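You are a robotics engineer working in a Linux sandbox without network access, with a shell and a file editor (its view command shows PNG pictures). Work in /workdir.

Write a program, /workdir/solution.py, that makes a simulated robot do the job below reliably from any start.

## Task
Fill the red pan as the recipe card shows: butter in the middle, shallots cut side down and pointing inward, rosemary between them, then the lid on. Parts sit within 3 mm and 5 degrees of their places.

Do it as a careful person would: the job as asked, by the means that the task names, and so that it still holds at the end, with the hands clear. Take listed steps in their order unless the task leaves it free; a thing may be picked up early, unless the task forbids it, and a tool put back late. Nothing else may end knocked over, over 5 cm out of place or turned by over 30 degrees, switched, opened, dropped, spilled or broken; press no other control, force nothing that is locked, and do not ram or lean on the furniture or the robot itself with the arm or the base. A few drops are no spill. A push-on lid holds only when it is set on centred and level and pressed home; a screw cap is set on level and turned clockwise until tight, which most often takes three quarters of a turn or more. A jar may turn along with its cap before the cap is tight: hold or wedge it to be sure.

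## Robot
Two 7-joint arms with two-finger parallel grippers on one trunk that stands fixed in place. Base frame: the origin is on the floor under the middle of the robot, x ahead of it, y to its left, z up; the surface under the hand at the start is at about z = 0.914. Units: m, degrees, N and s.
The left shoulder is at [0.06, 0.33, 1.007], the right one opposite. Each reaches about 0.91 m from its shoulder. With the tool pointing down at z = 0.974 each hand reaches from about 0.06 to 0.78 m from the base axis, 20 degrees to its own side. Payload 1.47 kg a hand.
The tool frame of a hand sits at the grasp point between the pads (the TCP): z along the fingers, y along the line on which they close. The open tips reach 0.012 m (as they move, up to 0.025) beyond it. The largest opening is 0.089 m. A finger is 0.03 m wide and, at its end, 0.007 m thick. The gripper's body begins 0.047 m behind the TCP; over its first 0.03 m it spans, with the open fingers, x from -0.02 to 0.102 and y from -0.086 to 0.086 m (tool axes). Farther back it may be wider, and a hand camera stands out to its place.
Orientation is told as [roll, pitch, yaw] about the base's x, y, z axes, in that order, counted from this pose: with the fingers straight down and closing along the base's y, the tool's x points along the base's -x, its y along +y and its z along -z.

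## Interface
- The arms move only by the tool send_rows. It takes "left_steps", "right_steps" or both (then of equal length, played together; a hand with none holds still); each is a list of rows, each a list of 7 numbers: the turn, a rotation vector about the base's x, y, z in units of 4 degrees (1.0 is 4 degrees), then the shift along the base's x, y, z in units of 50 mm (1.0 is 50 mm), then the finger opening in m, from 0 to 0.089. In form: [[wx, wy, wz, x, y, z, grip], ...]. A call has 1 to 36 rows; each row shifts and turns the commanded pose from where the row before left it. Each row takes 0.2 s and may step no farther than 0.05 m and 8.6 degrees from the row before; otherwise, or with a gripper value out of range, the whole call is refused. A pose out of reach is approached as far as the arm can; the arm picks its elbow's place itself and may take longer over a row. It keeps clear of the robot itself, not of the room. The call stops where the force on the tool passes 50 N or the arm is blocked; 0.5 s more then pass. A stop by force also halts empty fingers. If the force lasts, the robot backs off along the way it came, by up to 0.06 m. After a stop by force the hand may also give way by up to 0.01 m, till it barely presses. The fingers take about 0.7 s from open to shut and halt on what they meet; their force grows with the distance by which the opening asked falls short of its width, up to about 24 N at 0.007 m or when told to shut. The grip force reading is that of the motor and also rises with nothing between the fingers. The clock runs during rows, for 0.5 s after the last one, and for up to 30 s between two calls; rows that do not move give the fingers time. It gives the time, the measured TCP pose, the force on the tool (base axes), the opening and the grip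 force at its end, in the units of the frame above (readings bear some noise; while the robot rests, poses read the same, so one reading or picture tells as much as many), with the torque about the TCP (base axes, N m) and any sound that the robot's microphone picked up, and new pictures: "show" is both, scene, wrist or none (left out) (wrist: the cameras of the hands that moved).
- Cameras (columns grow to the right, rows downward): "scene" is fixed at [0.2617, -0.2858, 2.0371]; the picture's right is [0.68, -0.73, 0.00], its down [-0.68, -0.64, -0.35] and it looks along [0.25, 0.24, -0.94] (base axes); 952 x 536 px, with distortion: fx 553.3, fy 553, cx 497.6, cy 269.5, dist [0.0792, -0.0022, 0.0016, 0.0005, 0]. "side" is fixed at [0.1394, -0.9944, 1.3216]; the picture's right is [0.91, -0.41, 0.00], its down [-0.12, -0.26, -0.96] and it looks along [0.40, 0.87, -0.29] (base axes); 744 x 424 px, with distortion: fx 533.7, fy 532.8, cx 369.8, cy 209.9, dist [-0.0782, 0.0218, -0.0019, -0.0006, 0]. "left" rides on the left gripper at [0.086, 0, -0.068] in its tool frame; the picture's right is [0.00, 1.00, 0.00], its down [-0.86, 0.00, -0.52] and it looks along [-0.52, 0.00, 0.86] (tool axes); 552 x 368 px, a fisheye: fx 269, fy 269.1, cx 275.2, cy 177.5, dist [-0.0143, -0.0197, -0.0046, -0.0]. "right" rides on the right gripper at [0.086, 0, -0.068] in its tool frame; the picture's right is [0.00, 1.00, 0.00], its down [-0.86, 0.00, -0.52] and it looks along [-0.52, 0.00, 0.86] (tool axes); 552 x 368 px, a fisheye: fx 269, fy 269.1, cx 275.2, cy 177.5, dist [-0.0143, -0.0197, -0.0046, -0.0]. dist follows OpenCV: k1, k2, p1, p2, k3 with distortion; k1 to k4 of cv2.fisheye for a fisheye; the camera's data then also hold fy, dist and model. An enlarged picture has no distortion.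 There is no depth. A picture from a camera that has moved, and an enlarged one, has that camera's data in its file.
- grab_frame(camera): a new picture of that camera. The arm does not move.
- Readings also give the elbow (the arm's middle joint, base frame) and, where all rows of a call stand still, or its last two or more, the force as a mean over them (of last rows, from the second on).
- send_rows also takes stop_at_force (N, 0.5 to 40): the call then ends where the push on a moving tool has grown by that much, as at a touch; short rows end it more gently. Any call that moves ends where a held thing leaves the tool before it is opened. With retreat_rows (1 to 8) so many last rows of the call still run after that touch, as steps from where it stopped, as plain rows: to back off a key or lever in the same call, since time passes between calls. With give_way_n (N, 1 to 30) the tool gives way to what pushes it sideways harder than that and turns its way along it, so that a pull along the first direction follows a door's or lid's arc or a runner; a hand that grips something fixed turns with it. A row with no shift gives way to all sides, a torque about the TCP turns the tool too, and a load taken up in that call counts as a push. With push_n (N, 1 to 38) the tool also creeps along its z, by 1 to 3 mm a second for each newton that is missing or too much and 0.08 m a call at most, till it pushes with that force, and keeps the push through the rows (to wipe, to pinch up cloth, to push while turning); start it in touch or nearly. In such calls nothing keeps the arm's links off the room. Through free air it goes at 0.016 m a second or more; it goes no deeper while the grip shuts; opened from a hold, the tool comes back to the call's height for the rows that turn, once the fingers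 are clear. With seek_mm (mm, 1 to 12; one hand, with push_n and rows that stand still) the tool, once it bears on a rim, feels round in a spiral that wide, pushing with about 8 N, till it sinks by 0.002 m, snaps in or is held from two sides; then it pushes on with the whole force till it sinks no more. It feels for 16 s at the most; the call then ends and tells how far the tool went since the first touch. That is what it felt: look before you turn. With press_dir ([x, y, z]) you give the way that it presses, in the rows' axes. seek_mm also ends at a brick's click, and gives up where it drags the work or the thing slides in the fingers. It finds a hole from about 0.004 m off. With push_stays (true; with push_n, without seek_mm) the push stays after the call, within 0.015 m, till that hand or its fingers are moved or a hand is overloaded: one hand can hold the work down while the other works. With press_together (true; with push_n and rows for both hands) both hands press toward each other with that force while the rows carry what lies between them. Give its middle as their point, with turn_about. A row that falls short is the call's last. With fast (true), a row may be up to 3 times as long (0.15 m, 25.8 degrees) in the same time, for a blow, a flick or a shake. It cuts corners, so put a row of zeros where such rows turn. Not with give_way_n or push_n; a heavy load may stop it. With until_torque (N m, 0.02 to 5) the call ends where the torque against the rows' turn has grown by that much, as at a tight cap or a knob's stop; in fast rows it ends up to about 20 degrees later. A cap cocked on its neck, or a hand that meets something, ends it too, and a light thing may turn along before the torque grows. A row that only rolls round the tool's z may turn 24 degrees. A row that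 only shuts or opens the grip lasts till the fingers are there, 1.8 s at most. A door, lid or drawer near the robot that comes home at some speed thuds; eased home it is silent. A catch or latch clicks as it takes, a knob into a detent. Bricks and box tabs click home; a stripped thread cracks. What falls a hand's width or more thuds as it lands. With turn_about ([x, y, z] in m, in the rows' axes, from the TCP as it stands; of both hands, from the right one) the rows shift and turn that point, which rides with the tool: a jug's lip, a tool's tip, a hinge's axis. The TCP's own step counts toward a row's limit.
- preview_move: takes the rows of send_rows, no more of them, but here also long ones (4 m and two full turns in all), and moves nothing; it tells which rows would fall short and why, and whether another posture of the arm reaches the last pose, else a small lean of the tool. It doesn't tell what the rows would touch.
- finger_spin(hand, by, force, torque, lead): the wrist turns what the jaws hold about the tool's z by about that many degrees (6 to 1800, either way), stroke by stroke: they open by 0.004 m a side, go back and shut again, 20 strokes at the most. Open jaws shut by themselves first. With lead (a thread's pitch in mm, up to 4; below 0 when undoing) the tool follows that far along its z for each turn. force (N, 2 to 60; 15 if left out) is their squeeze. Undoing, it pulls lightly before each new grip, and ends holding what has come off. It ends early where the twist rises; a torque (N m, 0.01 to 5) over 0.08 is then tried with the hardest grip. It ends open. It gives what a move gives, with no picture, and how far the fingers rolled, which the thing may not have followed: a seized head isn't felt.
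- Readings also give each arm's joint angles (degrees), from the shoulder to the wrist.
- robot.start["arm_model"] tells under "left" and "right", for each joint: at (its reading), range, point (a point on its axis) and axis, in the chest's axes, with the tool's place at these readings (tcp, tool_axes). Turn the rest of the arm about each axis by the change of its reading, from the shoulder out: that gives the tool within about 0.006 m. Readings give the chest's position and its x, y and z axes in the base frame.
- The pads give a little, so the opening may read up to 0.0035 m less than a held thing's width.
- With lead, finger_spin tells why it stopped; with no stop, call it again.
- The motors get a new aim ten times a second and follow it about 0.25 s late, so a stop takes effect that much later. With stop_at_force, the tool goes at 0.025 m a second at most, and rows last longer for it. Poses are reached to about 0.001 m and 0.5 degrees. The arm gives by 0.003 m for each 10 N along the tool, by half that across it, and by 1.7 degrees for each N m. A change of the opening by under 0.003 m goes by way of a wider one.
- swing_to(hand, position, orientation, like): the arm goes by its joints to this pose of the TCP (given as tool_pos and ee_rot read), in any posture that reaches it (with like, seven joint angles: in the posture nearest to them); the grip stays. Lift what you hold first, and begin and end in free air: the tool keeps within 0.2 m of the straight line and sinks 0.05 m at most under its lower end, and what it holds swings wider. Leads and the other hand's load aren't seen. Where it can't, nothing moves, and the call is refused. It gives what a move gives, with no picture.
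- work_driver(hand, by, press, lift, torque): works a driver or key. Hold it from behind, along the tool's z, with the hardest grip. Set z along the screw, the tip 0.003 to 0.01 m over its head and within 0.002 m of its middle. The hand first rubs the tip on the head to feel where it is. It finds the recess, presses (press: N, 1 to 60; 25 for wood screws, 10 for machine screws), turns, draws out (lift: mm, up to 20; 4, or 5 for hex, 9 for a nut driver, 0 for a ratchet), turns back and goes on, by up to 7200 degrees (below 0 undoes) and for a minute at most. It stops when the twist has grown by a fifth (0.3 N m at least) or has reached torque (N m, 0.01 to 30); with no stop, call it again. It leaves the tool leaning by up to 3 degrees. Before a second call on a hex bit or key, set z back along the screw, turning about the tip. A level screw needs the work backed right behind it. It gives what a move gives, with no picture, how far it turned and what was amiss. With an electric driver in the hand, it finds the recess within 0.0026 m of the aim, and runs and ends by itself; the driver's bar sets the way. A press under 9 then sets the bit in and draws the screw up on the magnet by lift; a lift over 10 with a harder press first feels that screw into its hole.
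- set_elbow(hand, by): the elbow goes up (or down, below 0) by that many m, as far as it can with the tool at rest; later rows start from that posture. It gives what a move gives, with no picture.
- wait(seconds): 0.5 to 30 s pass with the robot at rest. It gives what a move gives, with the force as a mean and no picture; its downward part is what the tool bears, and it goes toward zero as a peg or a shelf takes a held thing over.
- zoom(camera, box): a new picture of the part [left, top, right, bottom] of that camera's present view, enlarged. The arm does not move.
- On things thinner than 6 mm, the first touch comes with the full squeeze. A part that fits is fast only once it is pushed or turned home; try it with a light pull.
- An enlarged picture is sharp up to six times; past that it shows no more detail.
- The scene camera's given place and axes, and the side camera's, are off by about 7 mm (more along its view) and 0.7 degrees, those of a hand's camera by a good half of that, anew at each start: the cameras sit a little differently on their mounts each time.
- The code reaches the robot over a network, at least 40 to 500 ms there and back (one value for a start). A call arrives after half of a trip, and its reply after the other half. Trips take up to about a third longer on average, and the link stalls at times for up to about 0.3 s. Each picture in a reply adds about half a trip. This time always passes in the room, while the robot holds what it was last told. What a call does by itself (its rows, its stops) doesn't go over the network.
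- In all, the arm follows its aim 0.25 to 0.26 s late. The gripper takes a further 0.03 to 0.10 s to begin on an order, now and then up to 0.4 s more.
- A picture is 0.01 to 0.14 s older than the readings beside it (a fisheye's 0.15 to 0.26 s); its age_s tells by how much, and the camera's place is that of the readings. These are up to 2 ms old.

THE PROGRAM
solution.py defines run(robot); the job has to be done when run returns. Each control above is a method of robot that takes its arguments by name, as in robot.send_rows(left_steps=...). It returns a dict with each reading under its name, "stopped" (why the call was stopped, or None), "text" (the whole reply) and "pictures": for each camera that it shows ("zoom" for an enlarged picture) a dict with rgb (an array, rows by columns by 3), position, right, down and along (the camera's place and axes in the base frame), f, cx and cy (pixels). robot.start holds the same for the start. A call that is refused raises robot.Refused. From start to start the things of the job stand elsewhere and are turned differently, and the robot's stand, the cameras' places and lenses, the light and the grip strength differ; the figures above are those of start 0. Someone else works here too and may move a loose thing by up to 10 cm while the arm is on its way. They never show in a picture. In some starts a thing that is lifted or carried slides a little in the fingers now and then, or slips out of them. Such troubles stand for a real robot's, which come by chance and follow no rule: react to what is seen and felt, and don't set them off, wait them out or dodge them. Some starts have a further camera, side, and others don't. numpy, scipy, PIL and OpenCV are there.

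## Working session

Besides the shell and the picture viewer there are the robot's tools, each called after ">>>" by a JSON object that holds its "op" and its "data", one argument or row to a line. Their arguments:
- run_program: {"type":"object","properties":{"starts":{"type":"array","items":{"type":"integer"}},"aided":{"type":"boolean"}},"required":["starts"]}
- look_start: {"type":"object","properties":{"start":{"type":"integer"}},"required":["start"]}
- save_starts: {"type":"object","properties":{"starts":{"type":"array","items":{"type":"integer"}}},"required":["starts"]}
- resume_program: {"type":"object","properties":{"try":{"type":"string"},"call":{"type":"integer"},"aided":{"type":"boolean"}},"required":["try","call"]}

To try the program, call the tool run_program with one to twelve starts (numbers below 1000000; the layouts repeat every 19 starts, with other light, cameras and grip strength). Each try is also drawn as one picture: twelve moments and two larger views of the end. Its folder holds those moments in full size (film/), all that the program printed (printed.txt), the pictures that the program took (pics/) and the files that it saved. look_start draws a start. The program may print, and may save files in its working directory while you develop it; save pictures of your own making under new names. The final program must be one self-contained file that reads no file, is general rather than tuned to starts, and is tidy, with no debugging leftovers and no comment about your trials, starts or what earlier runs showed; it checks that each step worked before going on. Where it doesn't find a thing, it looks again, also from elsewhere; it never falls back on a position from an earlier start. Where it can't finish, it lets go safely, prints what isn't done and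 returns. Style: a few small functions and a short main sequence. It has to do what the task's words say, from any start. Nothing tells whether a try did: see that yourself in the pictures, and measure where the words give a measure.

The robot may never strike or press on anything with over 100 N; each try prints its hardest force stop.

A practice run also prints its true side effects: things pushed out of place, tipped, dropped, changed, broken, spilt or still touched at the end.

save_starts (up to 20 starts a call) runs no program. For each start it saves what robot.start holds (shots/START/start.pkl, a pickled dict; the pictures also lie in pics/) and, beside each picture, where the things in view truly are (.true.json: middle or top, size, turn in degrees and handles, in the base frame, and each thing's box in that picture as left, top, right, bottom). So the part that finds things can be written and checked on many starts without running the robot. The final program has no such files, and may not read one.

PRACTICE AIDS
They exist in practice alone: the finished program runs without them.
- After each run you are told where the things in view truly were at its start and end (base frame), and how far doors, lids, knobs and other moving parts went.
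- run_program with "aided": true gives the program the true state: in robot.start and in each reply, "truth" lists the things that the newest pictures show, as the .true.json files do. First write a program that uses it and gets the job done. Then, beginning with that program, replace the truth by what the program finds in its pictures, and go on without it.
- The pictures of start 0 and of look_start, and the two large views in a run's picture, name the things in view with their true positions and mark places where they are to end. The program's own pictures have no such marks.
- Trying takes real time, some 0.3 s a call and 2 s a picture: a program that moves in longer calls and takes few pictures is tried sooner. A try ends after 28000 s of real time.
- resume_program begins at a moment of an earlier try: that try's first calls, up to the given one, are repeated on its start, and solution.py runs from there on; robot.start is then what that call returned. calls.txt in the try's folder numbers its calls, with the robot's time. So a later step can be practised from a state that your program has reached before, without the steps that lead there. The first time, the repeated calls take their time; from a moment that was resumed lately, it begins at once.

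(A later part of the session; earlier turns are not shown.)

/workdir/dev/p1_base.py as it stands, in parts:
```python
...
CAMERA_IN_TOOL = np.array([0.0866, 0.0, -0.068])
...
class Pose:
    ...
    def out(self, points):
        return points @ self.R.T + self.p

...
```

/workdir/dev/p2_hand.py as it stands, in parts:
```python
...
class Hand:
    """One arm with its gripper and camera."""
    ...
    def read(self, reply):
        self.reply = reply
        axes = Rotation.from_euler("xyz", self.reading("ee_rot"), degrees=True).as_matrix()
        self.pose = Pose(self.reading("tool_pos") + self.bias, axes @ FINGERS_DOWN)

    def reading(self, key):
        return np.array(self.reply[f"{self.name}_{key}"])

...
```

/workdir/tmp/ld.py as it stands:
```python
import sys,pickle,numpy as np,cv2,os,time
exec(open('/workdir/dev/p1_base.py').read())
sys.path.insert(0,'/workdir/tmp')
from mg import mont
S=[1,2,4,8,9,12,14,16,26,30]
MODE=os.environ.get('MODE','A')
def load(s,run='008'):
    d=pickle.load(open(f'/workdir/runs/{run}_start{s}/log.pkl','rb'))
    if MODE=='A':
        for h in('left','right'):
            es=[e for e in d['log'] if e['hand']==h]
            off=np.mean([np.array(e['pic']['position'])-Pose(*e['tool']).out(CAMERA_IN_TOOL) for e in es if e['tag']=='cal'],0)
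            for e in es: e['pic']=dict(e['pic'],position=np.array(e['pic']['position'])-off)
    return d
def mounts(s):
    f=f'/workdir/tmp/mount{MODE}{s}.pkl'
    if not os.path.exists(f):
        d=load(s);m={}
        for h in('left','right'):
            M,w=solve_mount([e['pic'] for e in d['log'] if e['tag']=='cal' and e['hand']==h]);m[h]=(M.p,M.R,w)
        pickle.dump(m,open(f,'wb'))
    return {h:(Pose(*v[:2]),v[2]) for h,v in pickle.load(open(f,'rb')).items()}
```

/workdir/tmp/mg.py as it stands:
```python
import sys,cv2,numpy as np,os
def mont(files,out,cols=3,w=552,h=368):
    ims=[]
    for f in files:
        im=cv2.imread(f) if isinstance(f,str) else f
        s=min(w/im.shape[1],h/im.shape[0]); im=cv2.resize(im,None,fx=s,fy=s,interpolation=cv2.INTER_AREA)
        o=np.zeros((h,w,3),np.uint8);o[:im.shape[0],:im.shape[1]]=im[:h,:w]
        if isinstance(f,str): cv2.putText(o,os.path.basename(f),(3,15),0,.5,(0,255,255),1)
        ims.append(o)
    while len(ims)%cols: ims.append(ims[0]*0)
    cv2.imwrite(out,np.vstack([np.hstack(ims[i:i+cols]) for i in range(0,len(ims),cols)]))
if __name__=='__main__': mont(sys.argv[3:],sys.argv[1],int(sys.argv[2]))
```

```bash
cd /workdir && cut -c1-210 runs/006_start13/printed.txt | head -60; echo; cut -c1-200 runs/005_start0/printed.txt | head -24; cut -c1-330 runs/003_start7/printed.txt | grep -i -m4 "short"
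```

```text
shallot h0.001 dy0 off-0.007 sq0.004 ([0.479, 0.177, 0.935], 22.0, 0) 
    shut ([0.479, 0.178, 0.936], 23.0, 1) (0.0333, 11.0) 
    up ([0.478, 0.177, 0.986], 23.0, 1) (0.0333, 10.1, [-0.1, 0.9, -0.5]) 
    end ([0.478, 0.177, 0.935], 23.0, 0)
shallot h0.005 dy0 off-0.007 sq0.006 ([0.478, 0.177, 0.935], 23.0, 0) 
    shut ([0.478, 0.177, 0.935], 23.0, 0) (0.0309, 9.7) 
    up ([0.478, 0.177, 0.985], 23.0, 0) (0.0309, 10.6, [-0.7, 0.3, -0.5]) 
    end ([0.478, 0.177, 0.935], 23.0, 0)
shallot h0.009 dy0 off-0.007 sq0.009 ([0.478, 0.177, 0.935], 23.0, 0) 
    shut ([0.479, 0.176, 0.935], 22.0, 1) (0.0264, 2.9) 
    up ([0.478, 0.176, 0.935], 22.0, 0) (0.0254, 0.5, [0.2, -0.4, 2.4]) 
    end ([0.477, 0.176, 0.935], 22.0, 0)
shallot h0.0125 dy0 off-0.007 sq0.014 ([0.477, 0.176, 0.935], 22.0, 0) 
    shut ([0.477, 0.177, 0.935], 21.0, 0) (0.0201, 0.4) 
    up ([0.477, 0.177, 0.935], 21.0, 0) (0.0201, 0.0, [-0.3, 0.6, -0.6]) 
    end ([0.477, 0.176, 0.935], 21.0, 0)
shallot h0.001 dy0 off0.008 sq0.004 ([0.477, 0.176, 0.935], 21.0, 0) 
    shut ([0.477, 0.176, 0.935], 21.0, 0) (0.0324, 7.9) 
    up ([0.478, 0.176, 0.985], 22.0, 0) (0.0324, 7.9, [0.3, 0.3, -0.2]) 
    end ([0.476, 0.176, 0.935], 22.0, 0)
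shallot h0.001 dy20 off-0.005 sq0.004 ([0.476, 0.176, 0.935], 22.0, 0) 
    shut ([0.476, 0.176, 0.935], 22.0, 0) (0.0347, 16.3) 
    up ([0.477, 0.176, 0.986], 21.0, 0) (0.0347, 16.0, [0.2, 0.0, -0.4]) 
    end ([0.477, 0.176, 0.935], 22.0, 0)
shallot h0.001 dy45 off-0.003 sq0.004 ([0.477, 0.176, 0.935], 22.0, 0) 
    shut ([0.477, 0.177, 0.936], 26.0, 1) (0.0391, 23.1) 
    up ([0.479, 0.177, 0.984], 27.0, 2) (0.0389, 27.3, [0.3, 0.1, 0.3]) 
    end ([0.479, 0.177, 0.935], 27.0, 0)
shallot h0.001 dy90 off0 sq0.005 ([0.479, 0.177, 0.935], 27.0, 0) 
    shut ([0.48, 0.178, 0.936], 27.0, 1) (0.0495, 2.6) 
    up ([0.48, 0.178, 0.935], 27.0, 0) (0.0484, 0.1, [0.0, 0.2, 0.0]) 
    end ([0.482, 0.179, 0.935], 27.0, 0)
shallot h0.001 dy0 off-0.007 sq0.03 ([0.482, 0.179, 0.935], 27.0, 0) 
    shut ([0.482, 0.179, 0.936], 27.0, 1) (0.0323, 28.1) 
    up ([0.481, 0.179, 0.984], 27.0, 4) (0.0322, 28.4, [-0.2, -0.5, -0.3]) 
    end ([0.481, 0.18, 0.935], 28.0, 0)
rosem h0.001 dy0 off0 sq0.004 ([0.56, 0.051, 0.934], -84.0, 0) 
    shut ([0.56, 0.05, 0.934], -84.0, 1) (0.016, 13.3) 
    up ([0.561, 0.051, 0.982], -84.0, 1) (0.016, 13.0, [-0.1, -0.4, 0.3]) 
    end ([0.56, 0.05, 0.934], -84.0, 0)
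rosem h0.007 dy0 off0 sq0.005 ([0.56, 0.05, 0.934], -84.0, 0) 
    shut ([0.56, 0.05, 0.934], -84.0, 0) (0.0158, 18.0) 
    up ([0.56, 0.05, 0.984], -84.0, 0) (0.0158, 17.5, [0.1, -0.6, 0.5]) 
    end ([0.559, 0.049, 0.934], -83.0, 0)
rosem h0.01 dy0 off0 sq0.006 ([0.559, 0.049, 0.934], -83.0, 0) 
    shut ([0.56, 0.05, 0.934], -83.0, 0) (0.0095, 0.1) 
    up ([0.56, 0.05, 0.934], -83.0, 0) (0.0095, 0.1, [0.1, 1.6, 0.5]) 
    end ([0.56, 0.05, 0.934], -83.0, 0)
rosem h0.0125 dy0 off0 sq0.012 ([0.56, 0.05, 0.934], -83.0, 0) 
    shut ([0.56, 0.05, 0.934], -83.0, 0) (0.0002, 22.2) 
    up ([0.56, 0.05, 0.934], -83.0, 0) (0.0041, 0.1, [-1.3, -0.5, -0.6]) 
    end ([0.56, 0.05, 0.934], -83.0, 0)
rosem h0.001 dy0 off0.025 sq0.008 ([0.56, 0.05, 0.934], -83.0, 0) 
    shut ([0.559, 0.05, 0.934], -83.0, 0) (0.0159, 20.2) 
    up ([0.56, 0.05, 0.983], -83.0, 0) (0.0159, 20.3, [-0.1, -0.5, 0.2]) 
    end ([0.561, 0.049, 0.934], -83.0, 0)
rosem h0.001 dy30 off0 sq0.004 ([0.561, 0.049, 0.934], -83.0, 0) 
    shut ([0.565, 0.045, 0.934], -53.0, 0) (0.0159, 13.3) 
    up ([0.564, 0.044, 0.984], -53.0, 0) (0.0159, 13.6, [-0.4, 0.8, 1.4]) 
    end ([0.565, 0.044, 0.934], -53.0, 0)

go [0.3  0.42 1.2 ] 10.0 1.7 [0.2994, 0.4218, 1.1998] [-0.2, 0.1, 10.1] F [-0.4, -1.5, -0.5] w 0.0887 0.1 [43.8, -47.3, -28.9, 107.1, -22.7, 114.6, -156.5] None
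go [ 0.4268 -0.0934  1.071 ] -30.0 3.1 [0.4277, -0.0934, 1.0713] [-0.2, 0.1, -30.1] F [0.5, -0.4, -0.2] w 0.0887 0.0 [30.3, -8.0, 2.3, 108.4, 0.3, 79.7, -117.3] None
   wait 5.0 [0.4273, -0.0928, 1.0713] [-0.1, -0.1, -30.0] F [-0.1, 0.0, -0.2] w 0.0887 0.0 [30.4, -8.1, 2.3, 108.6, 0.2, 79.5, -117.3] None
go [ 0.4293 -0.0928  1.0713] -30.0 6.1 [0.4291, -0.0929, 1.0713] [-0.1, -0.1, -30.0] F [0.0, 0.0, -0.1] w 0.0887 0.0 [30.3, -7.9, 2.3, 108.4, 0.2, 79.6, -117.4] None
go [ 0.4437 -0.0647  1.0213] -45.0 7.5 [0.4445, -0.0655, 1.02] [0.1, 0.3, -45.1] F [-0.2, 0.2, 0.3] w 0.0887 0.1 [30.4, -2.2, 3.9, 110.7, 0.5, 71.4, -100.8] None
   wait 9.4 [0.4446, -0.0653, 1.0206] [0.3, 0.3, -45.0] F [0.1, 0.6, 0.5] w 0.0887 0.0 [30.3, -2.3, 3.9, 110.8, 0.5, 71.4, -100.9] None
go [ 0.4192 -0.0883  1.0685] -90.0 11.6 [0.4198, -0.0884, 1.0685] [-0.2, 0.0, -90.0] F [-0.4, 0.3, 0.0] w 0.0887 0.0 [27.8, -8.9, 5.5, 109.8, 1.0, 79.2, -56.9] None
   wait 13.5 [0.4198, -0.0883, 1.0685] [-0.2, 0.0, -89.9] F [-0.8, -0.6, 0.0] w 0.0887 0.1 [27.8, -8.9, 5.5, 109.8, 1.0, 79.2, -57.0] None
go [ 0.3967 -0.0949  1.0948] -150.0 16.2 [0.3952, -0.0953, 1.0949] [0.0, 0.0, -150.2] F [0.3, -0.7, -0.2] w 0.0887 0.0 [22.8, -13.5, 10.5, 109.9, 2.5, 83.4, 2.9] None
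   wait 18.1 [0.3954, -0.0952, 1.0947] [0.0, 0.0, -150.1] F [-0.5, -0.6, 0.2] w 0.0887 0.1 [22.8, -13.4, 10.5, 109.8, 2.5, 83.4, 2.8] None
go [ 0.3974 -0.0952  1.0947] -150.0 19.2 [0.3961, -0.0948, 1.0944] [0.0, -0.1, -150.1] F [0.5, 0.0, 0.2] w 0.0887 0.0 [22.8, -13.2, 10.5, 109.6, 2.5, 83.4, 2.8] None
go [ 0.3613 -0.0508  1.0886] -180.0 21.1 [0.3622, -0.05, 1.0887] [0.1, 0.1, 179.9] F [-0.2, -0.3, -0.7] w 0.0887 0.0 [22.3, -13.6, 17.9, 110.4, 4.0, 82.5, 39.3] None
   wait 22.9 [0.3622, -0.0502, 1.089] [0.1, 0.1, -180.0] F [-0.3, 0.0, 1.0] w 0.0887 0.1 [22.3, -13.6, 17.8, 110.4, 4.0, 82.6, 39.1] None
go [ 0.4095 -0.0324  1.0341] -240.0 25.6 [0.4098, -0.0333, 1.0341] [0.3, -0.1, 120.0] F [0.3, -0.9, 0.8] w 0.0887 0.1 [17.0, -4.0, 22.4, 110.0, 1.8, 74.0, 98.9] None
   wait 27.4 [0.4097, -0.0331, 1.0345] [0.2, -0.1, 120.1] F [-0.1, 0.0, -0.2] w 0.0887 0.1 [17.0, -4.1, 22.4, 110.0, 1.8, 74.0, 98.8] None
go [ 0.4219 -0.0529  1.044 ] -300.0 30.1 [0.4223, -0.052, 1.0442] [-0.2, -0.2, 59.9] F [0.6, -0.4, 0.1] w 0.0887 0.0 [13.5, -5.0, 23.0, 109.5, 2.0, 75.0, 156.0] None
   wait 32.0 [0.4225, -0.0518, 1.0441] [-0.2, -0.2, 60.0] F [-0.1, -0.2, 0.1] w 0.0887 0.1 [13.5, -5.0, 23.0, 109.4, 1.9, 75.0, 155.9] None
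go [ 0.4245 -0.0518  1.0441] -300.0 33.1 [0.424, -0.0515, 1.0437] [0.0, 0.3, 60.0] F [0.2, 0.2, 0.2] w 0.0887 0.1 [13.5, -4.3, 23.0, 108.6, 1.6, 75.6, 156.1] None
go [ 0.4168 -0.0241  1.0299] -270.0 35.0 [0.4173, -0.0253, 1.0295] [-0.1, 0.0, 90.1] F [0.8, 0.4, -0.2] w 0.0887 0.1 [15.9, -2.0, 24.2, 108.7, 0.8, 73.1, 129.7] None
   wait 36.9 [0.4173, -0.0255, 1.0296] [-0.1, 0.0, 90.0] F [-0.7, -0.1, 0.7] w 0.0887 0.0 [15.9, -2.1, 24.2, 108.8, 0.8, 73.0, 129.8] None
go [ 0.3772 -0.0299  1.0692] -200.0 39.8 [0.3783, -0.0291, 1.0706] [-0.1, -0.2, 160.0] F [0.4, -0.1, -0.5] w 0.0887 0.0 [19.6, -8.7, 21.7, 108.6, 3.5, 79.5, 60.5] None
   wait 41.6 [0.3784, -0.0293, 1.0705] [-0.1, -0.2, 159.8] F [-0.1, -0.4, -0.1] w 0.0887 0.1 [19.6, -8.7, 21.8, 108.6, 3.5, 79.5, 60.7] None
go [ 0.4024 -0.08    1.0985] -120.0 44.8 [0.4024, -0.0798, 1.0976] [0.4, 0.1, -120.0] F [0.0, -0.9, 0.0] w 0.0887 0.0 [22.7, -10.9, 12.0, 106.9, 1.9, 83.5, -25.7] None
   wait 46.7 [0.4024, -0.0793, 1.0975] [0.5, 0.1, -120.0] F [0.2, 0.9, 0.5] w 0.0887 0.1 [22.8, -10.8, 12.1, 106.8, 1.9, 83.4, -25.5] Nonecut: runs/003_start7/printed.txt: No such file or directory
```

```bash
cd /workdir && cat > tmp/c6.py <<'E'
exec(open('/workdir/tmp/ld.py').read());exec(open('/workdir/dev/p2_hand.py').read())
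class Rb: pass
for s in (1,2,4,8,9,16):
    r=Rb();r.start=pickle.load(open(f'/workdir/shots/{s}/start.pkl','rb'))
    for h in('left','right'):
        H=Hand(r,h);print(s,h,((np.array(r.start['pictures'][h]['position'])-H.pose.out(CAMERA_IN_TOOL))*1000).round(2),H.pose.p,H.reading('ee_rot'),end=' ')
    print()
print(r.start.keys())
E
python tmp/c6.py; ls runs/008_start1 runs/003_start7; grep -n "preview" -A2 runs/003_start7/calls.txt | head -8 | cut -c1-300
```

```text
1 left [ 0.3 -1.  -0.7] [0.3676 0.1351 1.1837] [0. 0. 0.] 1 right [-0.1  0.8  1. ] [ 0.337  -0.1993  1.1997] [0. 0. 0.] 
2 left [-1.  -0.8 -0.6] [0.3604 0.153  1.22  ] [0. 0. 0.] 2 right [1.2  0.05 1.3 ] [ 0.3048 -0.098   1.264 ] [ 0.   0.  -0.1] 
4 left [ 1.3 -0.1 -0.7] [0.3553 0.1651 1.2134] [0. 0. 0.] 4 right [-0.7  0.4  1.2] [ 0.3024 -0.1057  1.2585] [0. 0. 0.] 
8 left [ 0.3 -0.7 -0.8] [0.3423 0.1904 1.185 ] [0. 0. 0.] 8 right [-0.2  0.8  0.7] [ 0.3116 -0.0746  1.2623] [0. 0. 0.] 
9 left [-0.7  0.9 -0.9] [0.3469 0.1814 1.2171] [0. 0. 0.] 9 right [ 0.  -0.5  0.7] [ 0.3764 -0.1079  1.2118] [0. 0. 0.] 
16 left [-0.62 -0.78 -0.35] [0.3439 0.1875 1.1905] [0.1 0.1 0. ] 16 right [0.5 0.7 1. ] [ 0.3784 -0.101   1.2352] [0. 0. 0.] 
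dict_keys(['stopped', 'text', 'time_s', 'left_tool_pos', 'left_ee_rot', 'left_ft_force', 'left_wrist_torque', 'left_width', 'left_grip_force', 'left_joint angles', 'left_elbow', 'right_tool_pos', 'right_ee_rot', 'right_ft_force', 'right_wrist_torque', 'right_width', 'right_grip_force', 'right_joint angles', 'right_elbow', 'chest position', 'chest axes', 'pictures', 'arm_model'])
runs/003_start7:
pics

runs/008_start1:
calls.txt
film
film.png
log.pkl
pics
printed.txt
solution.pygrep: runs/003_start7/calls.txt: No such file or directory
```

```bash
cd /workdir; ls; ls dev tmp runs; wc -l dev/*.py; cat dev/p1_base.py
```

```text
dev
pics
runs
shots
solution.py
start0
tmp
dev:
p1_base.py
p2_hand.py
p3_see.py

runs:
002_start0
003_start7
004_start0
005_start0
006_start13
007_start20
007_start21
007_start7
008_start1
008_start12
008_start14
008_start16
008_start2
008_start26
008_start30
008_start4
008_start8
008_start9

tmp:
A.txt
B.txt
a.png
a1.py
a2.py
a3.py
a4.py
a5.py
a6.py
a7.py
a8.py
a9.py
b.png
b1.py
b2.py
b3.py
c.png
c1.py
c2.py
c3.py
c4.py
c5.py
c6.py
cal0.py
cal1.py
card.png
cardall.py
cards.png
collect.py
explib.py
lay.png
lay.py
ld.py
m0.png
m12.png
m16.png
m4.png
m8.png
mg.py
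mont.py
mountA1.pkl
mountA12.pkl
mountA14.pkl
mountA16.pkl
mountA2.pkl
mountA26.pkl
mountA30.pkl
mountA4.pkl
mountA8.pkl
mountA9.pkl
r6.png
r7.png
r8.png
ra.png
rect.py
  216 dev/p1_base.py
  119 dev/p2_hand.py
  281 dev/p3_see.py
  616 total
import itertools

import cv2
import numpy as np
from scipy.optimize import approx_fprime, least_squares
from scipy.spatial.transform import Rotation

COUNTER = 0.914
UP = np.array([0.0, 0.0, 1.0])
FINGERS_DOWN = np.diag([-1.0, 1.0, -1.0])
CAMERA_IN_TOOL = np.array([0.0866, 0.0, -0.068])
WIDE_OPEN = 0.089
MAX_TWIST = 150


class Trouble(Exception):
    """A step did not work out; the caller may look again and retry."""


# ---------------------------------------------------------------- geometry

def turn(vector):
    return Rotation.from_rotvec(vector, degrees=True).as_matrix()


def turn_of(matrix):
    return Rotation.from_matrix(matrix).as_rotvec(degrees=True)


def wrap(angle, period=360):
    return (angle + period / 2) % period - period / 2


def heading(degrees):
    a = np.radians(degrees)
    return np.stack([np.cos(a), np.sin(a), 0 * a], -1)


def bearing(vector):
    return np.degrees(np.arctan2(vector[..., 1], vector[..., 0]))


def gap(a, b):
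    return np.linalg.norm((np.asarray(a) - b)[..., :2], axis=-1)


def at_height(point, z):
    return np.array([point[0], point[1], z])


class Pose:
    """A rigid placement: position p and axes R (as columns)."""

    def __init__(self, p, R=np.eye(3)):
        self.p, self.R = np.array(p, float), R

    @classmethod
    def flat(cls, p, yaw):
        return cls(p, turn(yaw * UP))

    def __matmul__(self, other):
        return Pose(self.out(other.p), self.R @ other.R)

    def inverse(self):
        return Pose(-self.p @ self.R, self.R.T)

    def out(self, points):
        return points @ self.R.T + self.p

    def into(self, points):
        return (points - self.p) @ self.R

    def moved(self, shift):
        return Pose(self.p + shift, self.R)

    def nudged(self, step):
        """Shifted by step[:3] (mm) and turned by step[3:] (degrees)."""
        return Pose(self.p + step[:3] / 1000, turn(step[3:]) @ self.R)

    @property
    def yaw(self):
        return bearing(self.R[:, 0])

    @property
    def tilt(self):
        return np.degrees(np.arccos(np.clip(self.R[2, 2], -1, 1)))


# ----------------------------------------------------------------- cameras

class View:
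    """A picture with its camera; mount and white correct its given place and colours."""

    def __init__(self, picture, mount=Pose([0, 0, 0]), white=1.0):
        axes = np.array([picture["right"], picture["down"], picture["along"]]).T
        self.picture, self.rgb = picture, np.ascontiguousarray(picture["rgb"] / white, np.float32)
        self.pose = Pose(picture["position"], turn(turn_of(axes))) @ mount
        self.focal = np.array([picture["f"], picture.get("fy", picture["f"])])
        self.model, self.k = picture.get("model"), picture.get("dist")
        self.centre = np.array([picture["cx"], picture["cy"]]) - (0.5 if self.model else 0)

    def fisheye_gain(self, angle):
        return np.polyval([*self.k[3::-1], 1], angle ** 2)

    def project(self, points):
        q = self.pose.into(points)
        if self.model == "fisheye":
            r = np.hypot(q[..., :1], q[..., 1:2]) + 1e-12
            angle = np.minimum(np.arctan2(r, q[..., 2:]), 1.3)
            xy = q[..., :2] / r * angle * self.fisheye_gain(angle)
        else:
            xy = q[..., :2] / np.maximum(q[..., 2:], 1e-3)
            if self.model:
                r2 = np.minimum((xy ** 2).sum(-1, keepdims=True), 1.5)
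                xy = xy * (1 + self.k[0] * r2 + self.k[1] * r2 ** 2)
        return xy * self.focal + self.centre

    def on_plane(self, pixels, z):
        """Where the rays of a hand camera's pixels meet the height z."""
        xy = (pixels - self.centre) / self.focal
        if self.model == "fisheye":
            angle = r = np.linalg.norm(xy, axis=-1, keepdims=True) + 1e-12
            for _ in range(6):
                angle = r / self.fisheye_gain(angle)
            xy = xy / r * np.tan(angle)
        rays = np.concatenate([xy, np.ones_like(xy[..., :1])], -1) @ self.pose.R.T
        return self.pose.p + rays * (z - self.pose.p[2]) / rays[..., 2:]

    def sees(self, points):
        pixels = self.project(points)
        inside = ((pixels > 2) & (pixels < np.array(self.rgb.shape[1::-1]) - 3)).all(-1)
        if self.model == "fisheye":
            x, y = np.moveaxis((pixels - self.centre) / self.focal, -1, 0)
            fingers = (y > 0.13) & (abs(x) > 0.28) | (y > 0.55)
            inside &= (np.hypot(x, y) < 0.95) & ~fingers
        return inside

    def colours(self, points):
        """The picture's colours at a two-dimensional array of points."""
        return sample(self.rgb, self.project(points))


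def sample(image, pixels):
    pixels = pixels.astype(np.float32)
    return cv2.remap(image, pixels[..., 0], pixels[..., 1], cv2.INTER_LINEAR,
                     borderMode=cv2.BORDER_REPLICATE)


def grid(pose, half, step):
    """Points on the xy plane of a pose, as the pixels of a top view."""
    xs, ys = (np.arange(-n, n + 1) * step for n in np.round(np.broadcast_to(half, 2) / step))
    return pose.out(np.stack(np.broadcast_arrays(xs[None], ys[:, None], 0.0), -1))


def blur(image, sigma):
    return cv2.GaussianBlur(image.astype(np.float32), (0, 0), sigma)


def speckles(view, points):
    """The fine pattern in a top view of the counter, and where it shows bare granite."""
    grey = view.colours(points).mean(-1)
    pattern = (blur(grey, 1) - blur(grey, 5)) / (blur(grey, 8) + 1)
    near = gap(points, view.pose.p) < 1.3 * (view.pose.p[2] - COUNTER)
    bare = view.sees(points) & near & (cv2.cornerMinEigenVal(pattern, 9) > 0.012 ** 2)
    bare = cv2.morphologyEx(np.uint8(bare), cv2.MORPH_CLOSE, np.ones((7, 7)))
    return pattern, cv2.erode(bare, np.ones((29, 29))) > 0


def match_counter(views, reach):
    """Pixel pairs that show the same speckle of the counter in two views."""
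    middle = np.mean([view.pose.p for view in views], 0)
    points = grid(Pose(at_height(middle, COUNTER)), 0.36, 0.001)
    maps, pairs, h = [speckles(view, points) for view in views], [], 12
    for i, j in itertools.combinations(range(len(views)), 2):
        (first, usable_i), (second, usable_j) = maps[i], maps[j]
        found = []
        for y, x in np.argwhere((usable_i & usable_j)[40:-40:10, 40:-40:10]) * 10 + 40:
            w = h + reach
            score = cv2.matchTemplate(second[y - w:y + w + 1, x - w:x + w + 1],
                                      first[y - h:y + h + 1, x - h:x + h + 1], cv2.TM_CCOEFF_NORMED)
            _, best, _, (u, v) = cv2.minMaxLoc(score)
            if best < 0.75 or not (0 < u < 2 * reach and 0 < v < 2 * reach):
                continue
            before, after = score[[v, v - 1], [u - 1, u]], score[[v, v + 1], [u + 1, u]]
            sharpness = 2 * best - before - after
            if sharpness.min() > 0.03:
                shift = np.array([u, v]) - reach + (after - before) / (2 * sharpness)
                found.append([points[y, x], points[y, x] + np.append(shift, 0) / 1000])
        if found:
            found = np.array(found)
            pairs.append((i, views[i].project(found[:, 0]), j, views[j].project(found[:, 1])))
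    return pairs


def solve_mount(pictures):
    """The correction of a hand camera's mount that makes its pictures agree, and the granite's colour."""
    def views_for(step):
        return [View(picture, Pose([0, 0, 0]).nudged(step)) for picture in pictures]

    def mismatch(step):
        views = views_for(step)
        return np.concatenate([(views[i].on_plane(a, COUNTER) - views[j].on_plane(b, COUNTER))[:, :2].ravel()
                               for i, a, j, b in pairs]) * 1000

    step = np.zeros(6)
    for reach, scales in ((26, (5, 1)), (4, (0.3,))):
        pairs = match_counter(views_for(step), reach)
        if len(pairs) < 3:
            raise Trouble("too little of the counter is in view to calibrate a hand camera")
        for scale in scales:
            step = least_squares(mismatch, step, loss="cauchy", f_scale=scale).x
    if (abs(mismatch(step)) < 0.5).sum() < 120:
        raise Trouble("a hand camera's pictures do not agree")
    views = views_for(step)
    granite = np.concatenate([sample(blur(views[i].rgb, 4), a[None])[0] for i, a, _, _ in pairs])
    return Pose([0, 0, 0]).nudged(step), np.median(granite, 0)
```

```bash
cd /workdir; cat dev/p2_hand.py
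```

```text
# -------------------------------------------------------------------- arms

def tip_length(opening):
    """How far the fingertips reach beyond the TCP at this opening."""
    return np.sqrt(0.055 ** 2 - (opening / 2 - 0.009) ** 2) - 0.0295


class Hand:
    """One arm with its gripper and camera."""

    def __init__(self, robot, name):
        self.robot, self.name = robot, name
        self.side = 1 if name == "left" else -1
        self.shoulder = np.add(robot.start["chest position"], robot.start["arm_model"][name]["point"][1])
        self.mount, self.bias, self.opening = Pose([0, 0, 0]), np.zeros(3), WIDE_OPEN
        self.read(robot.start)

    def read(self, reply):
        self.reply = reply
        axes = Rotation.from_euler("xyz", self.reading("ee_rot"), degrees=True).as_matrix()
        self.pose = Pose(self.reading("tool_pos") + self.bias, axes @ FINGERS_DOWN)

    def reading(self, key):
        return np.array(self.reply[f"{self.name}_{key}"])

    def compose(self, p, twist, lean):
        """The tool at p, twisted from 'camera away from the shoulder', then leaned."""
        yaw = bearing(p - self.shoulder) + 180 + twist
        return Pose(p, turn(lean) @ turn(yaw * UP) @ FINGERS_DOWN)

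    def decompose(self, pose):
        axis = np.cross(-UP, pose.R[:, 2])
        lean = axis / (np.linalg.norm(axis) + 1e-12) * (180 - pose.tilt)
        twist = wrap(bearing(turn(-lean) @ pose.R[:, 0]) - bearing(pose.p - self.shoulder))
        return pose.p, twist, lean

    def spare_reach(self, p, along):
        """How far the elbow is from straight with the TCP at p and the fingers along this way."""
        back = self.shoulder - (p - 0.2467 * along)
        height = (back * along).sum(-1)
        across = np.sqrt((back ** 2).sum(-1) - height ** 2) - 0.076
        return 0.638 - np.hypot(height, across)

    def within_reach(self, pose):
        """The pose, drawn toward the shoulder as far as need be."""
        inward = -heading(bearing(pose.p - self.shoulder))
        while self.spare_reach(pose.p, pose.R[:, 2]) < 0 and gap(pose.p, self.shoulder) > 0.2:
            pose = pose.moved(0.004 * inward)
        return pose

    def rows_through(self, poses, step):
        p, twist, lean = self.decompose(self.pose)
        joint = self.side * self.reading("joint angles")[6]
        here, last, rows = np.r_[p, joint + wrap(twist - joint), lean], self.pose, []
        for pose in poses:
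            there = np.hstack(self.decompose(pose))
            change = there - here
            swing = abs(change[3] + wrap(bearing(there[:3] - self.shoulder) - bearing(here[:3] - self.shoulder)))
            count = max(np.linalg.norm(change[:3]) / step, np.hypot(swing, np.linalg.norm(change[4:])) / 7.5)
            while True:
                path = [self.compose(s[:3], s[3], s[4:]) for s in np.linspace(here, there, int(count) + 2)[1:]]
                steps = np.array([np.r_[turn_of(b.R @ a.R.T) / 4, (b.p - a.p) / 0.05, self.opening]
                                  for a, b in zip([last] + path, path)])
                if np.linalg.norm(steps[:, :3], axis=1).max() < 2.1:
                    break
                count += 1
            here, last, rows = there, pose, rows + steps.tolist()
        return rows

    def send(self, rows, **options):
        for first in range(0, len(rows), 36):
            self.read(self.robot.send_rows(**{f"{self.name}_steps": rows[first:first + 36]}, **options))
            if self.reply["stopped"]:
                return self.reply["stopped"]

    def still(self, count):
        return [[0.0] * 6 + [float(self.opening)]] * count

    def move(self, *poses, step=0.04, rest=0):
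        """Go through the poses, then stand still for so many rows."""
        stopped = self.send(self.rows_through(poses, step) + self.still(rest))
        if stopped:
            raise Trouble(stopped)
        if np.linalg.norm(self.pose.p - poses[-1].p) > 0.01:
            raise Trouble(f"the {self.name} hand fell short of its pose")

    def grip(self, opening, rest=2):
        self.opening = opening
        self.send(self.still(1 + rest))

    def view(self):
        """A whole picture of the hand's camera."""
        return View(self.robot.grab_frame(camera=self.name)["pictures"][self.name], self.mount)

    def close_up(self, point, radius):
        """An enlarged picture of what lies within the radius of a point."""
        picture = self.robot.start["pictures"][self.name]
        start = Hand(self.robot, self.name).pose
        view = View(picture, self.mount)
        there = start.out(self.pose.into(point))
        half = view.focal[0] * radius / np.linalg.norm(there - view.pose.p)
        middle = np.clip(view.project(there), half, np.array(view.rgb.shape[1::-1]) - half)
        box = [int(round(v)) for v in np.r_[middle - half, middle + half]]
        return View(self.robot.zoom(camera=self.name, box=box)["pictures"]["zoom"], self.mount)

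    def viewpoint(self, point, in_tool, twist=0):
        """The most upright pose in reach that has the point at this place in the tool's frame."""
        axis = np.cross(heading(bearing(point - self.shoulder)), UP)
        for lean in range(0, 46, 5):
            axes = self.compose(point, twist, lean * axis).R
            pose = Pose(point - axes @ in_tool, axes)
            if self.spare_reach(pose.p, axes[:, 2]) > 0:
                break
        return self.within_reach(pose)

    def park(self):
        self.move(self.compose(self.shoulder + [0.27, 0.13 * self.side, 0.17], -self.side * 60, 0 * UP))
```

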